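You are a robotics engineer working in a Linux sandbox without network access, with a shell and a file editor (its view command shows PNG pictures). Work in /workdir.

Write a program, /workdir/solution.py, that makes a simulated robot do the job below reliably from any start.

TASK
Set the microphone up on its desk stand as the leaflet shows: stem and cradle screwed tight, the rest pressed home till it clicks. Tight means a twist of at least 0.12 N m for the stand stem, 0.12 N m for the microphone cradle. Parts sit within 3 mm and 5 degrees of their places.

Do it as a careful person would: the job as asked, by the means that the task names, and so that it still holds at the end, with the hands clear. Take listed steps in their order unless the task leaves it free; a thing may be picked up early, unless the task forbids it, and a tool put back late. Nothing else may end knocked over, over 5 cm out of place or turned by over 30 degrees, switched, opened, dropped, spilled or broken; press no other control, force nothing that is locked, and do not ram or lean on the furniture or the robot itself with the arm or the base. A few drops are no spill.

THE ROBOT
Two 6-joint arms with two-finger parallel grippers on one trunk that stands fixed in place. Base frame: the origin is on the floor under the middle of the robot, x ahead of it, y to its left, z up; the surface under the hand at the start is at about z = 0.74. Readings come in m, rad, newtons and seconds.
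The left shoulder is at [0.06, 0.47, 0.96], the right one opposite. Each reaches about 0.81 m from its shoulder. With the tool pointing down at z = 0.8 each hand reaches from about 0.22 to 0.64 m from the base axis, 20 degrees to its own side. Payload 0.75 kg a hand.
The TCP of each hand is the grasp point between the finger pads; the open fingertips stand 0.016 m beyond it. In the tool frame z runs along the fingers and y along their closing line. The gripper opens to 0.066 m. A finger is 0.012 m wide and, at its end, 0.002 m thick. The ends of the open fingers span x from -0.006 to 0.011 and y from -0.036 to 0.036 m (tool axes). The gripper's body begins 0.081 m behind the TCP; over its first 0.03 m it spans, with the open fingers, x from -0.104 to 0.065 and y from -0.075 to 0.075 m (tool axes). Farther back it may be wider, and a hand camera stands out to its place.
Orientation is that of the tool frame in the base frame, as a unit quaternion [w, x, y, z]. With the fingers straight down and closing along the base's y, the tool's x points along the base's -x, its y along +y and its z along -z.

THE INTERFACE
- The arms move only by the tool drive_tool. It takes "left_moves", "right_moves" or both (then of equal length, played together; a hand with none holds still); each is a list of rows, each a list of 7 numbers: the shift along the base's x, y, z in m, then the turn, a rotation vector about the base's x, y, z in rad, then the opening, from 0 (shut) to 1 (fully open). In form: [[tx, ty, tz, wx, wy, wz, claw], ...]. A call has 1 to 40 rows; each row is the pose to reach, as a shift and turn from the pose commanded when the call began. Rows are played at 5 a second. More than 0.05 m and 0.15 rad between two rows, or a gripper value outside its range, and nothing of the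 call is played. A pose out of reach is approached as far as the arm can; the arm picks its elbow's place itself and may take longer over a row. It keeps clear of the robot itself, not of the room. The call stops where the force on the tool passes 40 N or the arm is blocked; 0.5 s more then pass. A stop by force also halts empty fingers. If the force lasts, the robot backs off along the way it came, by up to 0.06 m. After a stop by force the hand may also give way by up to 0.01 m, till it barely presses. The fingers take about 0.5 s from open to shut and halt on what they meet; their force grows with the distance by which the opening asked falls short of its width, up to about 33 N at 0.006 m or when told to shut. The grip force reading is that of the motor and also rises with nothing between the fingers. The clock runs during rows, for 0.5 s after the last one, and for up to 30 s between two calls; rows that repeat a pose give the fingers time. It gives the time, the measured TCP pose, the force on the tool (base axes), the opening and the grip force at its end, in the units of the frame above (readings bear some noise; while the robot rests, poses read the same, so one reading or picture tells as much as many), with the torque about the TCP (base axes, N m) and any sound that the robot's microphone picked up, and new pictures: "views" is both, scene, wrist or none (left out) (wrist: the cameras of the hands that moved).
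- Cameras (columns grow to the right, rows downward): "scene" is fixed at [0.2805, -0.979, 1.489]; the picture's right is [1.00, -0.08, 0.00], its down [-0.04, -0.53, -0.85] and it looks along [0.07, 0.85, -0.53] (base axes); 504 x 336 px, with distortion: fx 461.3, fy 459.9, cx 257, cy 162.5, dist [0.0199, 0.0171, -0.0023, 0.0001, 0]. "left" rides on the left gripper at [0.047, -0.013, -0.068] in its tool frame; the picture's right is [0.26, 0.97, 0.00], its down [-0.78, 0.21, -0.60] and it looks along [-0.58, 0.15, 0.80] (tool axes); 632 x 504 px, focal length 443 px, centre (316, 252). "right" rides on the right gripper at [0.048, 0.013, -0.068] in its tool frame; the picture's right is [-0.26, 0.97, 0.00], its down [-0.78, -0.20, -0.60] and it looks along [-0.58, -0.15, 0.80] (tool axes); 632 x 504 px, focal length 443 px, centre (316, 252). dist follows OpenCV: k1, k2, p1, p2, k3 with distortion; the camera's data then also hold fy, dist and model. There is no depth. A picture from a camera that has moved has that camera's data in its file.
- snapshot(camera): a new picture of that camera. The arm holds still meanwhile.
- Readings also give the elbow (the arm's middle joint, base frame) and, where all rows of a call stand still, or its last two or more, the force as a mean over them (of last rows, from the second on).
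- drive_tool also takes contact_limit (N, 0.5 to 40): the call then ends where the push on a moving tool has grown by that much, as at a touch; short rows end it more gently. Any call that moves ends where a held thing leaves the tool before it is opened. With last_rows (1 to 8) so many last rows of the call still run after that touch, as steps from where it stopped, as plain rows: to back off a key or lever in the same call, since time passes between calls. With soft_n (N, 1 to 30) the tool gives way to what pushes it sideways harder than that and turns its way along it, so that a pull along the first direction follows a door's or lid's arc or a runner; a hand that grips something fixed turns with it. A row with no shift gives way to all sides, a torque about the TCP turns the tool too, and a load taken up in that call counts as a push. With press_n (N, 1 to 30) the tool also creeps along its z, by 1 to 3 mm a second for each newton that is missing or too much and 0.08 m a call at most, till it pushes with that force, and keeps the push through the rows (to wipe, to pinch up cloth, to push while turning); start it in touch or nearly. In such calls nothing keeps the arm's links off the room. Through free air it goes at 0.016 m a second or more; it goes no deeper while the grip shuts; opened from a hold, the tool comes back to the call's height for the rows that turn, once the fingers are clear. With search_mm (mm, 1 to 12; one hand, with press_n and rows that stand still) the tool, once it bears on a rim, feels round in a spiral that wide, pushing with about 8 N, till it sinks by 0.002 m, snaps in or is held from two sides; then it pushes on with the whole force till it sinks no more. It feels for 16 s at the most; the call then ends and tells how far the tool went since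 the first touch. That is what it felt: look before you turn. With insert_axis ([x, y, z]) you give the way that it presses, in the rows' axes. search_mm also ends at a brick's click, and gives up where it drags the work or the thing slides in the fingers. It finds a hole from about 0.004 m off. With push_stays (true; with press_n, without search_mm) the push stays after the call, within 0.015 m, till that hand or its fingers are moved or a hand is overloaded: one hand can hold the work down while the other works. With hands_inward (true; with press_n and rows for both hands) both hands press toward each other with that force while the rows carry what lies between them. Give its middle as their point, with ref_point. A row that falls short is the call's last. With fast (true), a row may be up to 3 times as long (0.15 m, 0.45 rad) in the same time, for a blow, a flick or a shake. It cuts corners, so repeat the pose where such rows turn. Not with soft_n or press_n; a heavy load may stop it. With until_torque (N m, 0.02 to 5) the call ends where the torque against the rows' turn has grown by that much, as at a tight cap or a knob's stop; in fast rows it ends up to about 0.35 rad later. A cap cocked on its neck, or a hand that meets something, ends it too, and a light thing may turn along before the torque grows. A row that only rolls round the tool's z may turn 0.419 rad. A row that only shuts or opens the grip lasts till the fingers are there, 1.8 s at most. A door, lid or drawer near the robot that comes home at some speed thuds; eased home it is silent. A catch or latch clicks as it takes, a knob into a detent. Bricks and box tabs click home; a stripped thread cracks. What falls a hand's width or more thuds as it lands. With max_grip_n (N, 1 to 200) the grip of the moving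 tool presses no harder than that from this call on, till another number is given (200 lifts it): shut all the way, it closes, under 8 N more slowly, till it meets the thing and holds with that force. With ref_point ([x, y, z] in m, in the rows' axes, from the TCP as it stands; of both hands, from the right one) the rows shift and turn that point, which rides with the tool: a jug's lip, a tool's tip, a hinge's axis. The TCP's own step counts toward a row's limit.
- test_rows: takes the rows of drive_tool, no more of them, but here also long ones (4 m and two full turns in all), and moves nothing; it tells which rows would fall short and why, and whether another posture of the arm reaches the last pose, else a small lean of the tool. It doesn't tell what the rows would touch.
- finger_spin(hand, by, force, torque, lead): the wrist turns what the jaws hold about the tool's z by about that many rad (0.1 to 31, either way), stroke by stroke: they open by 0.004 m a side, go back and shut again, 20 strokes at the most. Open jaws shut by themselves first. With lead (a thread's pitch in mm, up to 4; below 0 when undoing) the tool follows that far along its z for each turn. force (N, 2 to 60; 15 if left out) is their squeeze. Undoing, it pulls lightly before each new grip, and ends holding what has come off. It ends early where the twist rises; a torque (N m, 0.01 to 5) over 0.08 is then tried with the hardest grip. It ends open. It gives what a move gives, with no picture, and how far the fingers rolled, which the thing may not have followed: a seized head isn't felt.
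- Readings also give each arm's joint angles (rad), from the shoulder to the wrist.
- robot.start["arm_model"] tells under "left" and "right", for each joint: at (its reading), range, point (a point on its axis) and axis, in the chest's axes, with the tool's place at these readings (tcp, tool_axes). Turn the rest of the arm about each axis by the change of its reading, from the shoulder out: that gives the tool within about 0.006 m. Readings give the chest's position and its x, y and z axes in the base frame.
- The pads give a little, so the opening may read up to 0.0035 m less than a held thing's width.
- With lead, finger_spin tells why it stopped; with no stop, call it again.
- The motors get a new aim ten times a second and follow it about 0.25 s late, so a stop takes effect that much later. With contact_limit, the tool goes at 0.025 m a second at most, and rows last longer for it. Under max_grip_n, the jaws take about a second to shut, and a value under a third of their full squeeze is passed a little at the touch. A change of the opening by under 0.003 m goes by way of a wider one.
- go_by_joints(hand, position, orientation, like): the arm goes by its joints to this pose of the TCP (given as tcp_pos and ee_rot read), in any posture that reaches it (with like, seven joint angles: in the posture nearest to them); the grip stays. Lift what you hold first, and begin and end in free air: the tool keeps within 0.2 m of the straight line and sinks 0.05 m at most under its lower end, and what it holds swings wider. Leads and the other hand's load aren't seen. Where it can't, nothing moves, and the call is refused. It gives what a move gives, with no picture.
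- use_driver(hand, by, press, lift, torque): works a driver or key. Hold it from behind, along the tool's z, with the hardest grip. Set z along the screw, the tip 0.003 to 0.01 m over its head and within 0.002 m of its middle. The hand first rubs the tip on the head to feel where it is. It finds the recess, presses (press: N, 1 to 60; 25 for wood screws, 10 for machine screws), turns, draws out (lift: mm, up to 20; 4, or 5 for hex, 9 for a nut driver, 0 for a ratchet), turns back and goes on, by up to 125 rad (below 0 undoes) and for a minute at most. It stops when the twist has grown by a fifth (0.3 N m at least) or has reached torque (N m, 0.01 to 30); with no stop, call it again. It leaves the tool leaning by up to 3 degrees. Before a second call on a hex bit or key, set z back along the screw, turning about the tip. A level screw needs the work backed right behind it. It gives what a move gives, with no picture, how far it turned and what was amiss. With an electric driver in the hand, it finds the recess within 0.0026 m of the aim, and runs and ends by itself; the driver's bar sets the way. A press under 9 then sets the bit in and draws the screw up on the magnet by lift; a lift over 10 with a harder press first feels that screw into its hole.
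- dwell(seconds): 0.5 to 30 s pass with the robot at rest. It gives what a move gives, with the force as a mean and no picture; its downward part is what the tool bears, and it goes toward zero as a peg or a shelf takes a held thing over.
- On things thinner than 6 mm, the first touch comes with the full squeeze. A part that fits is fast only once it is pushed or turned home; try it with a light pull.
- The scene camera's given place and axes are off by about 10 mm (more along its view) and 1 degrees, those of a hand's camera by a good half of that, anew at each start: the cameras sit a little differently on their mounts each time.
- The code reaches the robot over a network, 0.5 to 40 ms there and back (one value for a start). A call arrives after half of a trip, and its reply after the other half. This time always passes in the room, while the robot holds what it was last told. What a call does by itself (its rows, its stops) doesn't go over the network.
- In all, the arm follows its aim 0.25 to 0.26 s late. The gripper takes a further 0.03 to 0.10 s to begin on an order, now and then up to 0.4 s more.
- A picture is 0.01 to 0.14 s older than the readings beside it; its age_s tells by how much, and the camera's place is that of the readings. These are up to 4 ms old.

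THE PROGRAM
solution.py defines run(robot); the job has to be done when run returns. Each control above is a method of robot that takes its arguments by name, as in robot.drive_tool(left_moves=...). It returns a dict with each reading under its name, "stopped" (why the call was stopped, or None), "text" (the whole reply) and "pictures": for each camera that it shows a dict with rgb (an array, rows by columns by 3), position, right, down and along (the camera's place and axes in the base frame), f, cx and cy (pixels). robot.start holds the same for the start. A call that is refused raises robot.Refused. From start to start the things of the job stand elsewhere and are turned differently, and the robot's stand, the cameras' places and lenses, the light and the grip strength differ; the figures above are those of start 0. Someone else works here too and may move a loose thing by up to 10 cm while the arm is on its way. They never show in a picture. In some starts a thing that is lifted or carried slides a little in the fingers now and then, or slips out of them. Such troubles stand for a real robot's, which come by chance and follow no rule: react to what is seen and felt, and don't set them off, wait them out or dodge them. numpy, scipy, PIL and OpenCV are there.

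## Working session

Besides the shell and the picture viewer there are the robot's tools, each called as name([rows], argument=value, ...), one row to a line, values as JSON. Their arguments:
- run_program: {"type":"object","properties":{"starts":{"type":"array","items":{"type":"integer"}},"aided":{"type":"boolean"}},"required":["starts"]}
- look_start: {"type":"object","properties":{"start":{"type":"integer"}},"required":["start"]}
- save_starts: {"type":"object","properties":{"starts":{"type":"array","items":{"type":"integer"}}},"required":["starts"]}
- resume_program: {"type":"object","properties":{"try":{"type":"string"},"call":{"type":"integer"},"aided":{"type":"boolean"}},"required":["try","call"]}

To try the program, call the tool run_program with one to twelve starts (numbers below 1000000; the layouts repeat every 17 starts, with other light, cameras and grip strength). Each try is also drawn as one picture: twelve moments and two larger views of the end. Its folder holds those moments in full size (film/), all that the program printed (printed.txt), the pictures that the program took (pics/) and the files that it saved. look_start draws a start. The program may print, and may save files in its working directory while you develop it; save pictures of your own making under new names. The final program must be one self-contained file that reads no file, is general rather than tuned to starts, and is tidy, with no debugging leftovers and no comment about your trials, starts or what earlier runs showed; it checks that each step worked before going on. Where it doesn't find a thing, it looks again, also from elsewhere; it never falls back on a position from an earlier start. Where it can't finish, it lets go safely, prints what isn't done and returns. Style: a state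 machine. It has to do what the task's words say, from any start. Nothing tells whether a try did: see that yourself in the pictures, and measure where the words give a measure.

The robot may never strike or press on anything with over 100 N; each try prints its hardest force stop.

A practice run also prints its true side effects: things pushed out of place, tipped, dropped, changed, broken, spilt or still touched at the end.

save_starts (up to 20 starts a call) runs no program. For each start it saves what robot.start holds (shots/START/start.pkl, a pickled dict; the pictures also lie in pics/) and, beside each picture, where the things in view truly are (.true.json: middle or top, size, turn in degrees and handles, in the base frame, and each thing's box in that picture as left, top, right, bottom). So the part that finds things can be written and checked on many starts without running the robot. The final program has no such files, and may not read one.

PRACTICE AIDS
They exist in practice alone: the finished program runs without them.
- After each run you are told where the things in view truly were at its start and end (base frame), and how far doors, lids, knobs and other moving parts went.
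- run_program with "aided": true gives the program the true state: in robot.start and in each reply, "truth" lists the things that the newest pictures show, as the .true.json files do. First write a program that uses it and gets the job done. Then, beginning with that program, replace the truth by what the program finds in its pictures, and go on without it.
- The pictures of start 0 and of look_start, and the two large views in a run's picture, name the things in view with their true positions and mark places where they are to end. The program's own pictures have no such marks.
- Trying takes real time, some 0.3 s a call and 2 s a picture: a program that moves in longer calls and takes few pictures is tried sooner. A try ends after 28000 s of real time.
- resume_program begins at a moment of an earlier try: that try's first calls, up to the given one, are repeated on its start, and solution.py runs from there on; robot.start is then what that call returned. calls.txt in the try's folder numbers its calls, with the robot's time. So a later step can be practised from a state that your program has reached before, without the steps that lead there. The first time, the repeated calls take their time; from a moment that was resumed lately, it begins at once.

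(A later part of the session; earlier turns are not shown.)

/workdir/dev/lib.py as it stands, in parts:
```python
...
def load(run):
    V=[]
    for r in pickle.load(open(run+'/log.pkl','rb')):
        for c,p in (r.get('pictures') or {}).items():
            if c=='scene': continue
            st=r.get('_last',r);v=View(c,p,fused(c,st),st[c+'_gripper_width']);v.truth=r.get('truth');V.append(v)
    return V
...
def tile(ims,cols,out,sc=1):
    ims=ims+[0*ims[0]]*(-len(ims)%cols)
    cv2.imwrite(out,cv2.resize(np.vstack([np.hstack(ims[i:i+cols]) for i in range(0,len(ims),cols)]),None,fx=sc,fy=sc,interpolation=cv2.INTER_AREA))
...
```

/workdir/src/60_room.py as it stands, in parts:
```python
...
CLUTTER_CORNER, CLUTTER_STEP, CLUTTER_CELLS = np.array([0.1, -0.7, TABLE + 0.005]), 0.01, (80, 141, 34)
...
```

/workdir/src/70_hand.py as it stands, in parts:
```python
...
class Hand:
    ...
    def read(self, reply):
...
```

```bash
cd /workdir && python lay.py; cat dev/mot.py; cat dev/phys.py; cat dev/p5.py dev/p6.py dev/p7.py dev/p8.py dev/p9.py
```

```text
== 0
   stand base ([0.44, 0.022, 0.758], [0.126, 0.11, 0.036], -90.0)
   stand stem ([0.481, 0.239, 0.78], [0.028, 0.028, 0.081], -10.0)
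   microphone cradle ([0.312, -0.148, 0.763], [0.044, 0.043, 0.046], 145.0)
   microphone body ([0.344, -0.064, 0.799], [0.03, 0.029, 0.119], 163.0)
   mesh grille ([0.54, 0.062, 0.766], [0.036, 0.036, 0.052], -33.0)
   pop shield ([0.413, 0.164, 0.869], [0.016, 0.084, 0.243], -58.0)
   shield holder ([0.413, 0.164, 0.752], [0.048, 0.048, 0.024], -58.0)
   others: [('new valve', [0.45, 0.32]), ('thumb nut', [0.456, 0.427]), ('cassette album', [0.435, -0.335]), ('valve holder', [0.45, 0.32]), ('brown mailer left inner wall', [0.265, -0.373]), ('valve guard', [0.456, 0.495]), ('milky valve', [0.456, 0.469]), ('preamp gain knob', [0.413, 0.431]), ('brown mailer left wall top', [0.265, -0.413])]
== 1
   stand base ([0.44, 0.022, 0.758], [0.126, 0.11, 0.036], -90.0)
   stand stem ([0.409, 0.164, 0.78], [0.028, 0.028, 0.081], 84.0)
   microphone cradle ([0.286, 0.028, 0.763], [0.044, 0.043, 0.046], 50.0)
   microphone body ([0.293, -0.108, 0.799], [0.03, 0.029, 0.119], 72.0)
   mesh grille ([0.527, 0.168, 0.766], [0.036, 0.036, 0.052], 5.0)
   pop shield ([0.578, 0.093, 0.869], [0.016, 0.084, 0.243], -68.0)
   shield holder ([0.578, 0.093, 0.752], [0.048, 0.048, 0.024], -68.0)
   others: [('new valve', [0.45, 0.32]), ('valve holder', [0.45, 0.32]), ('preamp gain knob', [0.413, 0.431]), ('milky valve', [0.456, 0.469]), ('valve guard', [0.456, 0.495]), ('cassette album', [0.435, -0.335]), ('valve', [0.456, 0.521]), ('thumb nut', [0.456, 0.563])]
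== 2
   stand base ([0.49, 0.072, 0.758], [0.126, 0.11, 0.036], -90.0)
   stand stem ([0.596, 0.161, 0.78], [0.028, 0.028, 0.081], 35.0)
   microphone cradle ([0.308, 0.058, 0.763], [0.044, 0.043, 0.046], 142.0)
   microphone body ([0.382, 0.07, 0.799], [0.03, 0.029, 0.119], 178.0)
   mesh grille ([0.361, -0.081, 0.766], [0.036, 0.036, 0.052], -131.0)
   pop shield ([0.439, 0.202, 0.869], [0.016, 0.084, 0.243], -48.0)
   shield holder ([0.439, 0.202, 0.752], [0.048, 0.048, 0.024], -48.0)
   others: [('thumb nut', [0.506, 0.613]), ('new valve', [0.5, 0.37]), ('valve holder', [0.5, 0.37]), ('valve guard', [0.506, 0.545]), ('milky valve', [0.506, 0.519]), ('preamp gain knob', [0.463, 0.481]), ('valve', [0.506, 0.571]), ('cassette album', [0.485, -0.285])]
== 3
   stand base ([0.49, -0.078, 0.758], [0.126, 0.11, 0.036], -90.0)
   stand stem ([0.464, -0.267, 0.78], [0.028, 0.028, 0.081], -80.0)
   microphone cradle ([0.386, -0.007, 0.763], [0.044, 0.043, 0.046], 41.0)
   microphone body ([0.394, -0.177, 0.799], [0.03, 0.029, 0.119], 175.0)
   mesh grille ([0.548, 0.103, 0.766], [0.036, 0.036, 0.052], -54.0)
   pop shield ([0.598, 0.024, 0.869], [0.016, 0.084, 0.243], -68.0)
   shield holder ([0.598, 0.024, 0.752], [0.048, 0.048, 0.024], -68.0)
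   others: [('thumb nut', [0.506, 0.327]), ('new valve', [0.5, 0.22]), ('valve holder', [0.5, 0.22]), ('valve guard', [0.506, 0.395]), ('preamp gain knob', [0.463, 0.331]), ('valve', [0.506, 0.421]), ('valve preamp', [0.53, 0.395])]
== 4
   stand base ([0.44, -0.128, 0.758], [0.126, 0.11, 0.036], -90.0)
   stand stem ([0.406, -0.258, 0.78], [0.028, 0.028, 0.081], -138.0)
   microphone cradle ([0.308, -0.127, 0.763], [0.044, 0.043, 0.046], 148.0)
   microphone body ([0.538, -0.263, 0.799], [0.03, 0.029, 0.119], -134.0)
   mesh grille ([0.396, -0.02, 0.766], [0.036, 0.036, 0.052], 164.0)
   pop shield ([0.504, 0.045, 0.869], [0.016, 0.084, 0.243], -33.0)
   shield holder ([0.504, 0.045, 0.752], [0.048, 0.048, 0.024], -33.0)
   others: [('new valve', [0.45, 0.17]), ('thumb nut', [0.456, 0.277]), ('valve holder', [0.45, 0.17]), ('preamp gain knob', [0.413, 0.281]), ('milky valve', [0.456, 0.319]), ('valve guard', [0.456, 0.345])]
== 5
   stand base ([0.44, -0.128, 0.758], [0.126, 0.11, 0.036], -90.0)
   stand stem ([0.496, -0.011, 0.78], [0.028, 0.028, 0.081], -37.0)
   microphone cradle ([0.575, -0.226, 0.763], [0.044, 0.043, 0.046], 5.0)
   microphone body ([0.328, -0.008, 0.799], [0.03, 0.029, 0.119], -114.0)
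   mesh grille ([0.3, -0.227, 0.766], [0.036, 0.036, 0.052], 59.0)
   pop shield ([0.579, -0.045, 0.869], [0.016, 0.084, 0.243], -56.0)
   shield holder ([0.579, -0.045, 0.752], [0.048, 0.048, 0.024], -56.0)
   others: [('thumb nut', [0.456, 0.277]), ('new valve', [0.45, 0.17]), ('valve holder', [0.45, 0.17]), ('cassette album', [0.435, -0.485]), ('valve guard', [0.456, 0.345]), ('milky valve', [0.456, 0.319]), ('preamp gain knob', [0.413, 0.281]), ('valve', [0.456, 0.371]), ('valve preamp', [0.48, 0.345])]
== 6
   stand base ([0.44, -0.028, 0.758], [0.126, 0.11, 0.036], -90.0)
   stand stem ([0.535, 0.212, 0.78], [0.028, 0.028, 0.081], -17.0)
   microphone cradle ([0.588, -0.049, 0.763], [0.044, 0.043, 0.046], 168.0)
   microphone body ([0.625, -0.136, 0.799], [0.03, 0.029, 0.119], 174.0)
   mesh grille ([0.328, -0.178, 0.766], [0.036, 0.036, 0.052], -19.0)
   pop shield ([0.468, 0.143, 0.869], [0.016, 0.084, 0.243], -70.0)
   shield holder ([0.468, 0.143, 0.752], [0.048, 0.048, 0.024], -70.0)
   others: [('thumb nut', [0.456, 0.377]), ('valve guard', [0.456, 0.445]), ('valve', [0.456, 0.471]), ('scrap tray', [0.47, 0.625]), ('cassette album', [0.435, -0.385]), ('milky valve', [0.456, 0.419]), ('brown mailer left inner wall', [0.265, -0.423]), ('valve preamp', [0.48, 0.445])]
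== 7
   stand base ([0.44, -0.028, 0.758], [0.126, 0.11, 0.036], -90.0)
   stand stem ([0.496, -0.196, 0.78], [0.028, 0.028, 0.081], 165.0)
   microphone cradle ([0.523, 0.114, 0.763], [0.044, 0.043, 0.046], 15.0)
   microphone body ([0.335, 0.076, 0.799], [0.03, 0.029, 0.119], -157.0)
   mesh grille ([0.315, -0.097, 0.766], [0.036, 0.036, 0.052], -105.0)
   pop shield ([0.414, 0.107, 0.869], [0.016, 0.084, 0.243], -31.0)
   shield holder ([0.414, 0.107, 0.752], [0.048, 0.048, 0.024], -31.0)
   others: [('new valve', [0.45, 0.27]), ('valve holder', [0.45, 0.27]), ('valve guard', [0.456, 0.445]), ('milky valve', [0.456, 0.419]), ('preamp gain knob', [0.413, 0.381]), ('cassette album', [0.435, -0.385]), ('valve', [0.456, 0.471]), ('brown mailer left inner wall', [0.265, -0.423]), ('valve preamp', [0.48, 0.445])]
== 8
   stand base ([0.44, 0.022, 0.758], [0.126, 0.11, 0.036], -90.0)
   stand stem ([0.443, -0.104, 0.78], [0.028, 0.028, 0.081], 54.0)
   microphone cradle ([0.339, 0.019, 0.763], [0.044, 0.043, 0.046], 153.0)
   microphone body ([0.423, 0.128, 0.799], [0.03, 0.029, 0.119], -54.0)
   mesh grille ([0.543, 0.016, 0.766], [0.036, 0.036, 0.052], 132.0)
   pop shield ([0.574, 0.101, 0.869], [0.016, 0.084, 0.243], -39.0)
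   shield holder ([0.574, 0.101, 0.752], [0.048, 0.048, 0.024], -39.0)
   others: [('new valve', [0.45, 0.32]), ('thumb nut', [0.456, 0.427]), ('valve holder', [0.45, 0.32]), ('preamp gain knob', [0.413, 0.431]), ('milky valve', [0.456, 0.469]), ('valve guard', [0.456, 0.495]), ('cassette album', [0.435, -0.335])]
== 9
   stand base ([0.49, -0.128, 0.758], [0.126, 0.11, 0.036], -90.0)
   stand stem ([0.37, 0.029, 0.78], [0.028, 0.028, 0.081], -51.0)
   microphone cradle ([0.335, -0.163, 0.763], [0.044, 0.043, 0.046], 38.0)
   microphone body ([0.589, -0.225, 0.799], [0.03, 0.029, 0.119], -130.0)
   mesh grille ([0.636, -0.145, 0.766], [0.036, 0.036, 0.052], -166.0)
   pop shield ([0.524, -0.005, 0.869], [0.016, 0.084, 0.243], -27.0)
   shield holder ([0.524, -0.005, 0.752], [0.048, 0.048, 0.024], -27.0)
   others: [('thumb nut', [0.506, 0.277]), ('new valve', [0.5, 0.17]), ('valve holder', [0.5, 0.17]), ('valve guard', [0.506, 0.345]), ('cassette album', [0.485, -0.485]), ('brown mailer left inner wall', [0.315, -0.523]), ('valve preamp', [0.53, 0.345]), ('brown mailer left wall top', [0.315, -0.563])]
== 10
   stand base ([0.44, -0.078, 0.758], [0.126, 0.11, 0.036], -90.0)
   stand stem ([0.576, 0.062, 0.78], [0.028, 0.028, 0.081], -5.0)
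   microphone cradle ([0.562, -0.182, 0.763], [0.044, 0.043, 0.046], -75.0)
   microphone body ([0.379, -0.181, 0.799], [0.03, 0.029, 0.119], 117.0)
   mesh grille ([0.305, -0.075, 0.766], [0.036, 0.036, 0.052], -112.0)
   pop shield ([0.425, 0.097, 0.869], [0.016, 0.084, 0.243], -60.0)
   shield holder ([0.425, 0.097, 0.752], [0.048, 0.048, 0.024], -60.0)
   others: [('new valve', [0.45, 0.22]), ('cassette album', [0.435, -0.435]), ('valve holder', [0.45, 0.22]), ('brown mailer left inner wall', [0.265, -0.473]), ('valve guard', [0.456, 0.395]), ('milky valve', [0.456, 0.369]), ('preamp gain knob', [0.413, 0.331])]
== 11
   stand base ([0.44, -0.078, 0.758], [0.126, 0.11, 0.036], -90.0)
   stand stem ([0.336, -0.196, 0.78], [0.028, 0.028, 0.081], 71.0)
   microphone cradle ([0.588, -0.213, 0.763], [0.044, 0.043, 0.046], -63.0)
   microphone body ([0.444, -0.204, 0.799], [0.03, 0.029, 0.119], -64.0)
   mesh grille ([0.575, 0.025, 0.766], [0.036, 0.036, 0.052], -119.0)
   pop shield ([0.447, 0.076, 0.869], [0.016, 0.084, 0.243], -7.0)
   shield holder ([0.447, 0.076, 0.752], [0.048, 0.048, 0.024], -7.0)
   others: [('new valve', [0.45, 0.22]), ('valve holder', [0.45, 0.22]), ('milky valve', [0.456, 0.369]), ('preamp gain knob', [0.413, 0.331]), ('valve guard', [0.456, 0.395]), ('cassette album', [0.435, -0.435]), ('valve', [0.456, 0.421])]
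== 12
   stand base ([0.44, 0.022, 0.758], [0.126, 0.11, 0.036], -90.0)
   stand stem ([0.315, 0.055, 0.78], [0.028, 0.028, 0.081], -27.0)
   microphone cradle ([0.561, -0.055, 0.763], [0.044, 0.043, 0.046], -27.0)
   microphone body ([0.483, 0.14, 0.799], [0.03, 0.029, 0.119], 121.0)
   mesh grille ([0.292, 0.14, 0.766], [0.036, 0.036, 0.052], 41.0)
   pop shield ([0.451, 0.211, 0.869], [0.016, 0.084, 0.243], -67.0)
   shield holder ([0.451, 0.211, 0.752], [0.048, 0.048, 0.024], -67.0)
   others: [('thumb nut', [0.456, 0.563]), ('new valve', [0.45, 0.32]), ('valve guard', [0.456, 0.495]), ('valve holder', [0.45, 0.32]), ('milky valve', [0.456, 0.469]), ('preamp gain knob', [0.413, 0.431]), ('valve', [0.456, 0.521]), ('valve preamp', [0.48, 0.495])]
== 13
   stand base ([0.44, 0.022, 0.758], [0.126, 0.11, 0.036], -90.0)
   stand stem ([0.441, -0.124, 0.78], [0.028, 0.028, 0.081], -164.0)
   microphone cradle ([0.367, -0.112, 0.763], [0.044, 0.043, 0.046], 107.0)
   microphone body ([0.596, -0.134, 0.799], [0.03, 0.029, 0.119], -121.0)
   mesh grille ([0.341, 0.177, 0.766], [0.036, 0.036, 0.052], 114.0)
   pop shield ([0.501, 0.163, 0.869], [0.016, 0.084, 0.243], -22.0)
   shield holder ([0.501, 0.163, 0.752], [0.048, 0.048, 0.024], -22.0)
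   others: [('cassette album', [0.435, -0.335]), ('brown mailer left inner wall', [0.265, -0.373]), ('brown mailer left wall top', [0.265, -0.413]), ('new valve', [0.45, 0.32]), ('brown mailer left outer wall', [0.265, -0.454]), ('brown mailer left back ear', [0.358, -0.47]), ('valve holder', [0.45, 0.32])]
== 14
   stand base ([0.49, 0.072, 0.758], [0.126, 0.11, 0.036], -90.0)
   stand stem ([0.571, 0.233, 0.78], [0.028, 0.028, 0.081], -68.0)
   microphone cradle ([0.364, -0.009, 0.763], [0.044, 0.043, 0.046], -68.0)
   microphone body ([0.558, -0.108, 0.799], [0.03, 0.029, 0.119], 34.0)
   mesh grille ([0.59, 0.077, 0.766], [0.036, 0.036, 0.052], -131.0)
   pop shield ([0.426, 0.204, 0.869], [0.016, 0.084, 0.243], -43.0)
   shield holder ([0.426, 0.204, 0.752], [0.048, 0.048, 0.024], -43.0)
   others: [('cassette album', [0.485, -0.285]), ('brown mailer left inner wall', [0.315, -0.323]), ('new valve', [0.5, 0.37]), ('brown mailer left wall top', [0.315, -0.363]), ('valve holder', [0.5, 0.37]), ('brown mailer left outer wall', [0.315, -0.404]), ('brown mailer left back ear', [0.408, -0.42])]
== 15
   stand base ([0.49, -0.028, 0.758], [0.126, 0.11, 0.036], -90.0)
   stand stem ([0.411, 0.193, 0.78], [0.028, 0.028, 0.081], -175.0)
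   microphone cradle ([0.62, -0.135, 0.763], [0.044, 0.043, 0.046], 4.0)
   microphone body ([0.353, -0.167, 0.799], [0.03, 0.029, 0.119], 84.0)
   mesh grille ([0.351, 0.084, 0.766], [0.036, 0.036, 0.052], 113.0)
   pop shield ([0.51, 0.17, 0.869], [0.016, 0.084, 0.243], -35.0)
   shield holder ([0.51, 0.17, 0.752], [0.048, 0.048, 0.024], -35.0)
   others: [('thumb nut', [0.506, 0.513]), ('new valve', [0.5, 0.27]), ('valve holder', [0.5, 0.27]), ('valve guard', [0.506, 0.445]), ('preamp gain knob', [0.463, 0.381]), ('milky valve', [0.506, 0.419]), ('cassette album', [0.485, -0.385]), ('valve', [0.506, 0.471])]
== 16
   stand base ([0.44, -0.028, 0.758], [0.126, 0.11, 0.036], -90.0)
   stand stem ([0.376, 0.161, 0.78], [0.028, 0.028, 0.081], -131.0)
   microphone cradle ([0.429, -0.163, 0.763], [0.044, 0.043, 0.046], -44.0)
   microphone body ([0.593, -0.066, 0.799], [0.03, 0.029, 0.119], -178.0)
   mesh grille ([0.501, 0.185, 0.766], [0.036, 0.036, 0.052], 65.0)
   pop shield ([0.484, 0.084, 0.869], [0.016, 0.084, 0.243], -76.0)
   shield holder ([0.484, 0.084, 0.752], [0.048, 0.048, 0.024], -76.0)
   others: [('thumb nut', [0.456, 0.513]), ('new valve', [0.45, 0.27]), ('valve holder', [0.45, 0.27]), ('valve guard', [0.456, 0.445]), ('milky valve', [0.456, 0.419]), ('preamp gain knob', [0.413, 0.381]), ('cassette album', [0.435, -0.385]), ('valve preamp', [0.48, 0.445])]
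KP=np.array([43,265,227,10.4,37,10.4])
BAND=np.array([.0025,.0035,.0072,.0032,.003,.0027])
class MA:
    def __init__(s,robot,h,x,g=1.):
        s.r=robot;s.h=h;s.g=g;x=np.array(x);s.B=T_(p=SH[h])@tw(x[:6])@T_(p=-SH[h]);s.d=x[6:12]
        s.take(robot.start);s.e=s.play(s.q)[0];s.lost=np.ones(6,bool)
    def take(s,r):
        s.last=r;h=s.h;upd(r)
        q=np.delete(r[h+'_joint angles'],2);T,P,A=fk(h,q);J=np.vstack([np.cross(A,T[:3,3]-P).T,A.T])
        e=np.r_[r[h+'_tcp_pos']-T[:3,3],logR(q2R(r[h+'_ee_rot'])@T[:3,:3].T)];W=np.array([3.]*3+[1.]*3)
        J=J*W[:,None];s.q=q+np.linalg.solve(J.T@J+np.eye(6),J.T@(W*e))
        s.F=np.array(r[h+'_wrist_force']);s.M=np.array(r[h+'_wrist_torque']);s.w=r[h+'_gripper_width']
    def play(s,q):
        T,P,A=fk(s.h,q);c=(T[:3,3]+P[4])/2
        m=-np.cross(A,c-P)[:,2]
        sag=-m*np.array([0,.039,.023,.03,.03,0])
        return sag,BAND+np.array([0,.5,0,0,0,0])*abs(sag)
    @property
    def Tt(s): return s.B@fk(s.h,s.q+s.d)[0]
    def solve(s,T):
        T=inv(s.B)@T;q=ik(s.h,T[:3,3],T[:3,:3]);assert q is not None,'unreachable'
        q=q-s.d
        return q
    def follow(s,Q,g=None,hold=0,push=None,**k):
        if g is not None:s.g=g
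        q0=s.q.copy();c0=q0+s.e;C=fk(s.h,c0)[0];u=s.e-s.play(q0)[0];at=q0.copy();rows=[];cs=[];dirs=np.zeros(6)
        for q in Q:
            sag,w=s.play(q);mv=abs(q-at)>.0012
            dirs[mv]=np.sign(q-at)[mv];u=np.where(dirs!=0,w*dirs,u);at[mv]=q[mv]
            if push is not None:
                T,P,A=fk(s.h,q);t=np.cross(A,T[:3,3]-P)@push/KP;u=np.r_[(t+w*np.clip(t/w*2,-1,1))[:5],u[5]]
            c=q+sag+u;N=fk(s.h,c)[0];cs.append(c)
            rows.append([*(N[:3,3]-C[:3,3]),*logR(N[:3,:3]@C[:3,:3].T),s.g])
        rows+=[rows[-1]]*hold
        r=s.r.drive_tool(**{s.h+'_moves':[[float(x) for x in a] for a in rows]},**k);LOG.append(dict(r));s.take(r)
        sag,w=s.play(s.q);moved=(abs(s.q-q0)>.004)&(dirs!=0)
        if push is not None and not r['stopped']: s.e=c-s.q
        elif r['stopped'] or 'press_n' in k:
            s.e=sag+np.where(moved,w*dirs,0)*.5;s.lost[:]=True
            if 'now the measured one' in r['text']: s.e=np.zeros(6)
        else:
            e=c-s.q;s.raw=e-sag-w*dirs
            e=np.where(moved,e+np.where(s.lost,1,.4)*(sag+w*dirs-e),e)
            s.e=np.clip(e,sag-w-.003,sag+w+.003);s.lost&=~moved
        return r
    def line(s,T1,step=.02,turn=.12,T0=None):
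        T0=s.Tt if T0 is None else T0;d=T1[:3,3]-T0[:3,3];w=logR(T1[:3,:3]@T0[:3,:3].T)
        n=int(max(1,np.ceil(np.linalg.norm(d)/step),np.ceil(np.linalg.norm(w)/turn)))
        return [s.solve(T_(rv(w*i/n)@T0[:3,:3],T0[:3,3]+d*i/n)) for i in range(1,n+1)]
    def to(s,p,R=None,g=None,it=1,step=.02,tol=.001,quiet=False,**k):
        R=s.Tt[:3,:3] if R is None else R
        for i in range(it):
            r=s.follow(s.line(T_(R,p),step),g,**k)
            if not quiet:s.rep('to',r,p,R)
            if np.linalg.norm((s.Tt[:3,3]-p)*[1,1,.3])<tol:break
        return r
    def grip(s,g,hold=1,**k):
        s.g=g;r=s.r.drive_tool(**{s.h+'_moves':[[0,0,0,0,0,0,g]]*(1+hold)},**k);LOG.append(dict(r));q=s.q;s.take(r);s.e=s.e+q-s.q
        return r
    def still(s,n=3,**k):
        r=s.r.drive_tool(**{s.h+'_moves':[[0,0,0,0,0,0,s.g]]*n},**k);LOG.append(dict(r));s.take(r);s.lost[:]=True
        s.e=np.zeros(6) if 'now the measured one' in r['text'] else s.play(s.q)[0]
        return r
    def rep(s,tag,r=None,p=None,R=None):
        r=r or s.last;T=s.Tt
        e=T[:3,3] if p is None else 'err %s %s'%(((T[:3,3]-p)*1e3).round(1),np.degrees(logR(T[:3,:3]@R.T)).round(1))
        print(len(LOG),'%.0f'%r['clock'],s.h[0],tag,e,'F',s.F,'T',s.M,'w',s.w,'q6 %.2f'%s.q[-1],extra(r)[:170])
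    def look(s,*n,cam=None):
        r=s.r.snapshot(camera=cam or s.h);LOG.append(dict(r,_last={k:v for k,v in s.last.items() if k not in('pictures','truth')}));upd(r)
        print('    T',*[(k.split()[-1],TR[k]['centre'],TR[k]['yaw'],TR[k]['tilt']) for k in n])
def screw(A,c,z,hd,names,tq=.2,n=14,a=(-.6,.6),op=.5,F=8):
    for i in range(n):
        p=np.array([*c,z])
        A.grip(op);A.to(p,toolR(hd,0,a[0]),quiet=True,it=2,tol=.002);A.grip(0)
        q=A.q.copy();Q=[q+[0,0,0,0,0,-SIDE[A.h]*x] for x in np.r_[0,0,np.arange(.1,a[1]-a[0]+.01,.1)]]
        r=A.follow(Q,push=np.array([0,0,-F]),until_torque=tq);print('turn',A.F[2],A.M[2],A.w,r['stopped'] or '',end='');A.look(*names)
        if r['stopped'] or abs(TR[BA]['yaw']+90)>8 or A.w<.005: return
def pure(A,a,step=.1,hold=0,**k):
    C=fk(A.h,A.q+A.e)[0];n=int(np.ceil(abs(a)/step));c=A.q+A.e;c[5]+=-SIDE[A.h]*a
    rows=[[0,0,0,*(C[:3,2]*a*(i+1)/n),A.g] for i in range(n)];rows+=[rows[-1]]*hold
    r=A.r.drive_tool(**{A.h+'_moves':[[float(x) for x in a] for a in rows]},**k);LOG.append(dict(r));A.take(r)
    A.e=np.zeros(6) if r['stopped'] else c-A.q
    return r
def screw(A,c,z,hd,names,tq=.2,n=14,a=(-.6,.6),op=.5,F=8):
    for i in range(n):
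        p=np.array([*c,z])
        A.grip(op);A.to(p,toolR(hd,0,a[0]),quiet=True,it=2,tol=.002);A.grip(0)
        A.follow([A.q+[0,0,0,0,0,-SIDE[A.h]*.02]],push=np.array([0,0,-F]))
        r=pure(A,a[1]-a[0],until_torque=tq)
        print('turn',A.F[2],A.M[2],A.w,r['stopped'] or '',end='');A.look(*names)
        if r['stopped'] or abs(TR[BA]['yaw']+90)>8 or A.w<.005: return
def jto(A,p,R,**k):
    q=A.solve(T_(R,p));n=int(np.ceil(abs(q-A.q).max()/.08))+1;Q=[A.q+(q-A.q)*i/n for i in range(1,n+1)]
    for i in range(0,n,38): r=A.follow(Q[i:i+38],**k)
    A.rep('jto',r,p,R)
def T_(R=np.eye(3),p=(0,0,0)):
    T=np.eye(4);T[:3,:3]=R;T[:3,3]=p;return T
def inv(T): return T_(T[:3,:3].T,-T[:3,:3].T@T[:3,3])
def tw(x): return T_(rv(x[3:6]),x[:3])
TR={}
def upd(r):
    for t in r.get('truth') or []: TR[t['name']]=t
def show(*n):
    for k in n:
        t=TR.get(k); print('    T',k,t and (t['centre'],t['yaw'],t.get('tilt')))
def extra(r):
    return ' | '.join(l for l in r['text'].split('\n') if not l.startswith(('left_','right_','chest','clock','left joints','right joints')))
class CA(Arm):
    def __init__(s,robot,h,x,g=1.):
        Arm.__init__(s,robot,h);s.g=g;x=np.array(x);s.B=T_(p=SH[h])@tw(x[:6])@T_(p=-SH[h]);s.d=x[6:12]
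    @property
    def Tt(s):
        q=ik(s.h,s.p,s.R)
        if q is None: q=np.delete(s.q,2)
        return s.B@fk(s.h,q+s.d)[0]
    def read(s,T):
        T=inv(s.B)@T;q=ik(s.h,T[:3,3],T[:3,:3]);assert q is not None,'unreachable'
        return fk(s.h,q-s.d)[0]
    def to(s,p,R=None,g=None,it=1,**k):
        R=s.Tt[:3,:3] if R is None else R
        T=s.read(T_(R,p))
        for i in range(it):
            r=s.rel(T[:3,3]-s.p,logR(T[:3,:3]@s.R.T),g,**k)
            s.rep('to',r,p,R)
        return r
    def rep(s,tag,r=None,p=None,R=None):
        r=r or s.last;s.last=r;upd(r);T=s.Tt
        e='' if p is None else 'err %s %s'%(((T[:3,3]-p)*1e3).round(1),np.degrees(logR(T[:3,:3]@R.T)).round(1))
        print(len(LOG),'%.1f'%r['clock'],s.h,tag,T[:3,3],'z',T[:2,2].round(3),e,'F',s.F,'T',s.T,'w',s.w,r[s.h+'_finger_force'],'q6',s.q[-1],extra(r))
    def do(s,name,**k):
        r=getattr(s.r,name)(**k);s.last=r;s.keep();s.rep(name,r);return r
    def look(s,*n,cam=None):
        upd(s.snap(cam));show(*n)
ST,CR,BO,GR,BA,PS,HO='stand stem','microphone cradle','microphone body','mesh grille','stand base','pop shield','shield holder'
def xy(n,z): return np.array([*TR[n]['centre'][:2],z])
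def head(h,p): return np.arctan2(*(np.array(p)-SH[h])[1::-1])
def roll(A,a,step=.25,adv=0,**k):
    n=int(np.ceil(abs(a)/step));z=A.R[:,2]
    return A.rows([[*(z*adv*(i+1)/n),*(z*a*(i+1)/n),A.g] for i in range(n)],**k)
def run(robot):
    upd(robot.start);A=MA(robot,'right',CAL[11,'right'],g=0);A.look(BA)
    A.e=A.play(A.q)[0]+np.array([0,.028,.018,0,0,0])
    b=np.array([.44,-.07,0]);hd=head('right',b)
    A.grip(.7);A.to([.44,-.07,.83]);
    screw(A,b[:2],.805,hd,(ST,BA),n=12,tq=.12,F=6)
    for i in range(10):
        A.rep('more',A.follow([A.q+A.e*[0,0,0,0,0,1]+[0,0,0,0,0,.02]],push=np.array([0,0,-6]),hold=2));A.look(ST,BA)
    dump()
def run(robot):
    upd(robot.start);A=MA(robot,'right',CAL[11,'right'],g=0);A.look(BA)
    b=np.array([.440,-.070,0]);hd=head('right',b);A.e=A.play(A.q)[0]+np.array([0,.022,.015,0,0,0])
    def more():
        A.rep('more',A.follow([A.q+A.e*[0,0,0,0,0,1]+[0,0,0,0,0,.02]],push=np.array([0,0,-6]),hold=2));A.look(CR,ST,BA)
    for k in range(4):
        screw(A,b[:2],.864,hd,(CR,BA),n=30,tq=.1,F=6,op=.85,a=(0.1,2.1))
        more();more()
        if A.M[2]>.13:break
    for i in range(5): more()
    dump()
def run(robot):
    upd(robot.start);A=MA(robot,'right',CAL[11,'right'],g=0);A.look(BA)
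    b=np.array([.4305,-.065,0]);hd=head('right',b);R=toolR(hd,0.5,0)
    A.to(b+[0,0,.975],R);A.to(b+[0,0,.96],R,it=3);A.look(BO,CR)
    for z in (.948,.938,.93):
        A.to(b+[0,0,z],R,step=.004);A.look(BO,CR)
    for F in (2,5,8,11,14,17):
        r=A.follow([A.solve(T_(R,b+[0,0,A.Tt[2,3]]))],push=np.array([0,0,-F]),hold=3);A.rep('push');A.look(BO,CR)
        if 'click' in r['text']: print(r['text']);print(r.keys());break
    dump()
def run(robot):
    upd(robot.start);A=MA(robot,'right',CAL[11,'right'],g=0);A.look(BA);A.e=A.play(A.q)[0]+np.array([0,.04,.028,0,0,0])
    b=np.array([.4295,-.0655,0]);hd=head('right',b)
    A.follow([A.q],push=np.array([0,0,-1]),hold=1);A.grip(1);A.look(BO,CR,BA);T=A.Tt;A.to(T[:3,3]-.09*T[:3,2],quiet=True);A.look(BO,CR,BA)
    R=toolR(1.3,.9);p=np.array([.575,.025,.765])
    A.to([.45,-.2,1.0],quiet=True);A.to([.555,-.08,.9],R,quiet=True);A.to(p-.06*R[:,2],R);A.look(GR);A.to(p,R,it=2);A.grip(0);A.look(GR)
    A.to(p+[-.01,-.05,.1],R,quiet=True);A.to([.5,-.13,1.03],toolR(1.1,.8),quiet=True);R=toolR(hd,.9)
    A.to(b+[0,0,1.03],R,quiet=True);A.to(b+[0,0,1.005],R,it=3);A.look(GR,BO)
    for z in (.99,.975):
        A.to(b+[0,0,z],R,step=.004);A.look(GR,BO)
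    for F in (2,5,8,11,14,17):
        r=A.follow([A.solve(T_(R,b+[0,0,A.Tt[2,3]]))],push=np.array([0,0,-F]),hold=3);A.rep('push');A.look(GR,BO)
        if 'snap' in r['text']: break
    A.follow([A.q],push=np.array([0,0,-1]),hold=1);A.grip(1);T=A.Tt;A.to(T[:3,3]-.09*T[:3,2],quiet=True);A.look(GR,BO,CR,BA)
    dump()
def run(robot):
    upd(robot.start);A=MA(robot,'right',CAL[11,'right'],g=0);A.look(PS)
    h=np.radians(22);R=toolR(h,1.2)
    d=np.radians(75+9);R2=toolR(h+d,1.2)
    s=np.array([.43,-.066,0])+.0601*np.array([np.cos(-1.833),np.sin(-1.833),0])
    A.to([.3,0,1.08],R);jto(A,[.33,-.22,1.08],R2);A.to(s+[0,-.02,.9],R2);A.look(PS,BA);A.to(s+[0,0,.853],R2,it=3);A.look(PS,BA)
    for z in (.843,.835):
        A.to(s+[0,0,z],R2,step=.004);A.look(PS,BA)
    for F in (2,5,8,11,14,17):
        r=A.follow([A.solve(T_(R2,s+[0,0,A.Tt[2,3]]))],push=np.array([0,0,-F]),hold=3);A.rep('push');A.look(PS,BA)
        if 'snap' in r['text']: break
    A.follow([A.q],push=np.array([0,0,-1]),hold=1);A.grip(1);T=A.Tt;A.to(T[:3,3]-.09*T[:3,2],quiet=True);A.look(PS,BA)
    dump()
```

View /workdir/start0/pics/000_scene.png

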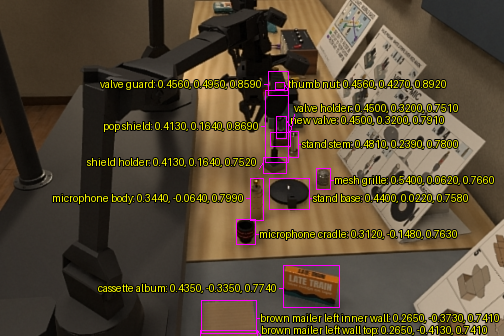

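```bash
cd /workdir && export OMP_NUM_THREADS=1 OPENBLAS_NUM_THREADS=1 && cat > dev/c1.py <<'E'
exec(open('/workdir/dev/lib.py').read())
ims=[]
for s in (0,1,2,3,6,9):
    d=pickle.load(open(f'/workdir/runs/027_start{s}/state.pkl','rb'));c=d['clutter']
    h=(c<0).sum(2)
    im=cv2.applyColorMap(np.uint8(h*14),cv2.COLORMAP_VIRIDIS);im=cv2.resize(im,None,fx=4,fy=4,interpolation=cv2.INTER_NEAREST)
    for n,T in d['things'].items():
        u=(T[:2,3]-CLUTTER_CORNER[:2])/.01*4+2
        cv2.circle(im,(int(u[1]),int(u[0])),22 if n=='base' else 6,(255,255,255),1)
    ims.append(np.ascontiguousarray(im[::-1,::-1]))
tile(ims,3,'/workdir/m1.png')
E
python dev/c1.py
```

```text
(no output)
```

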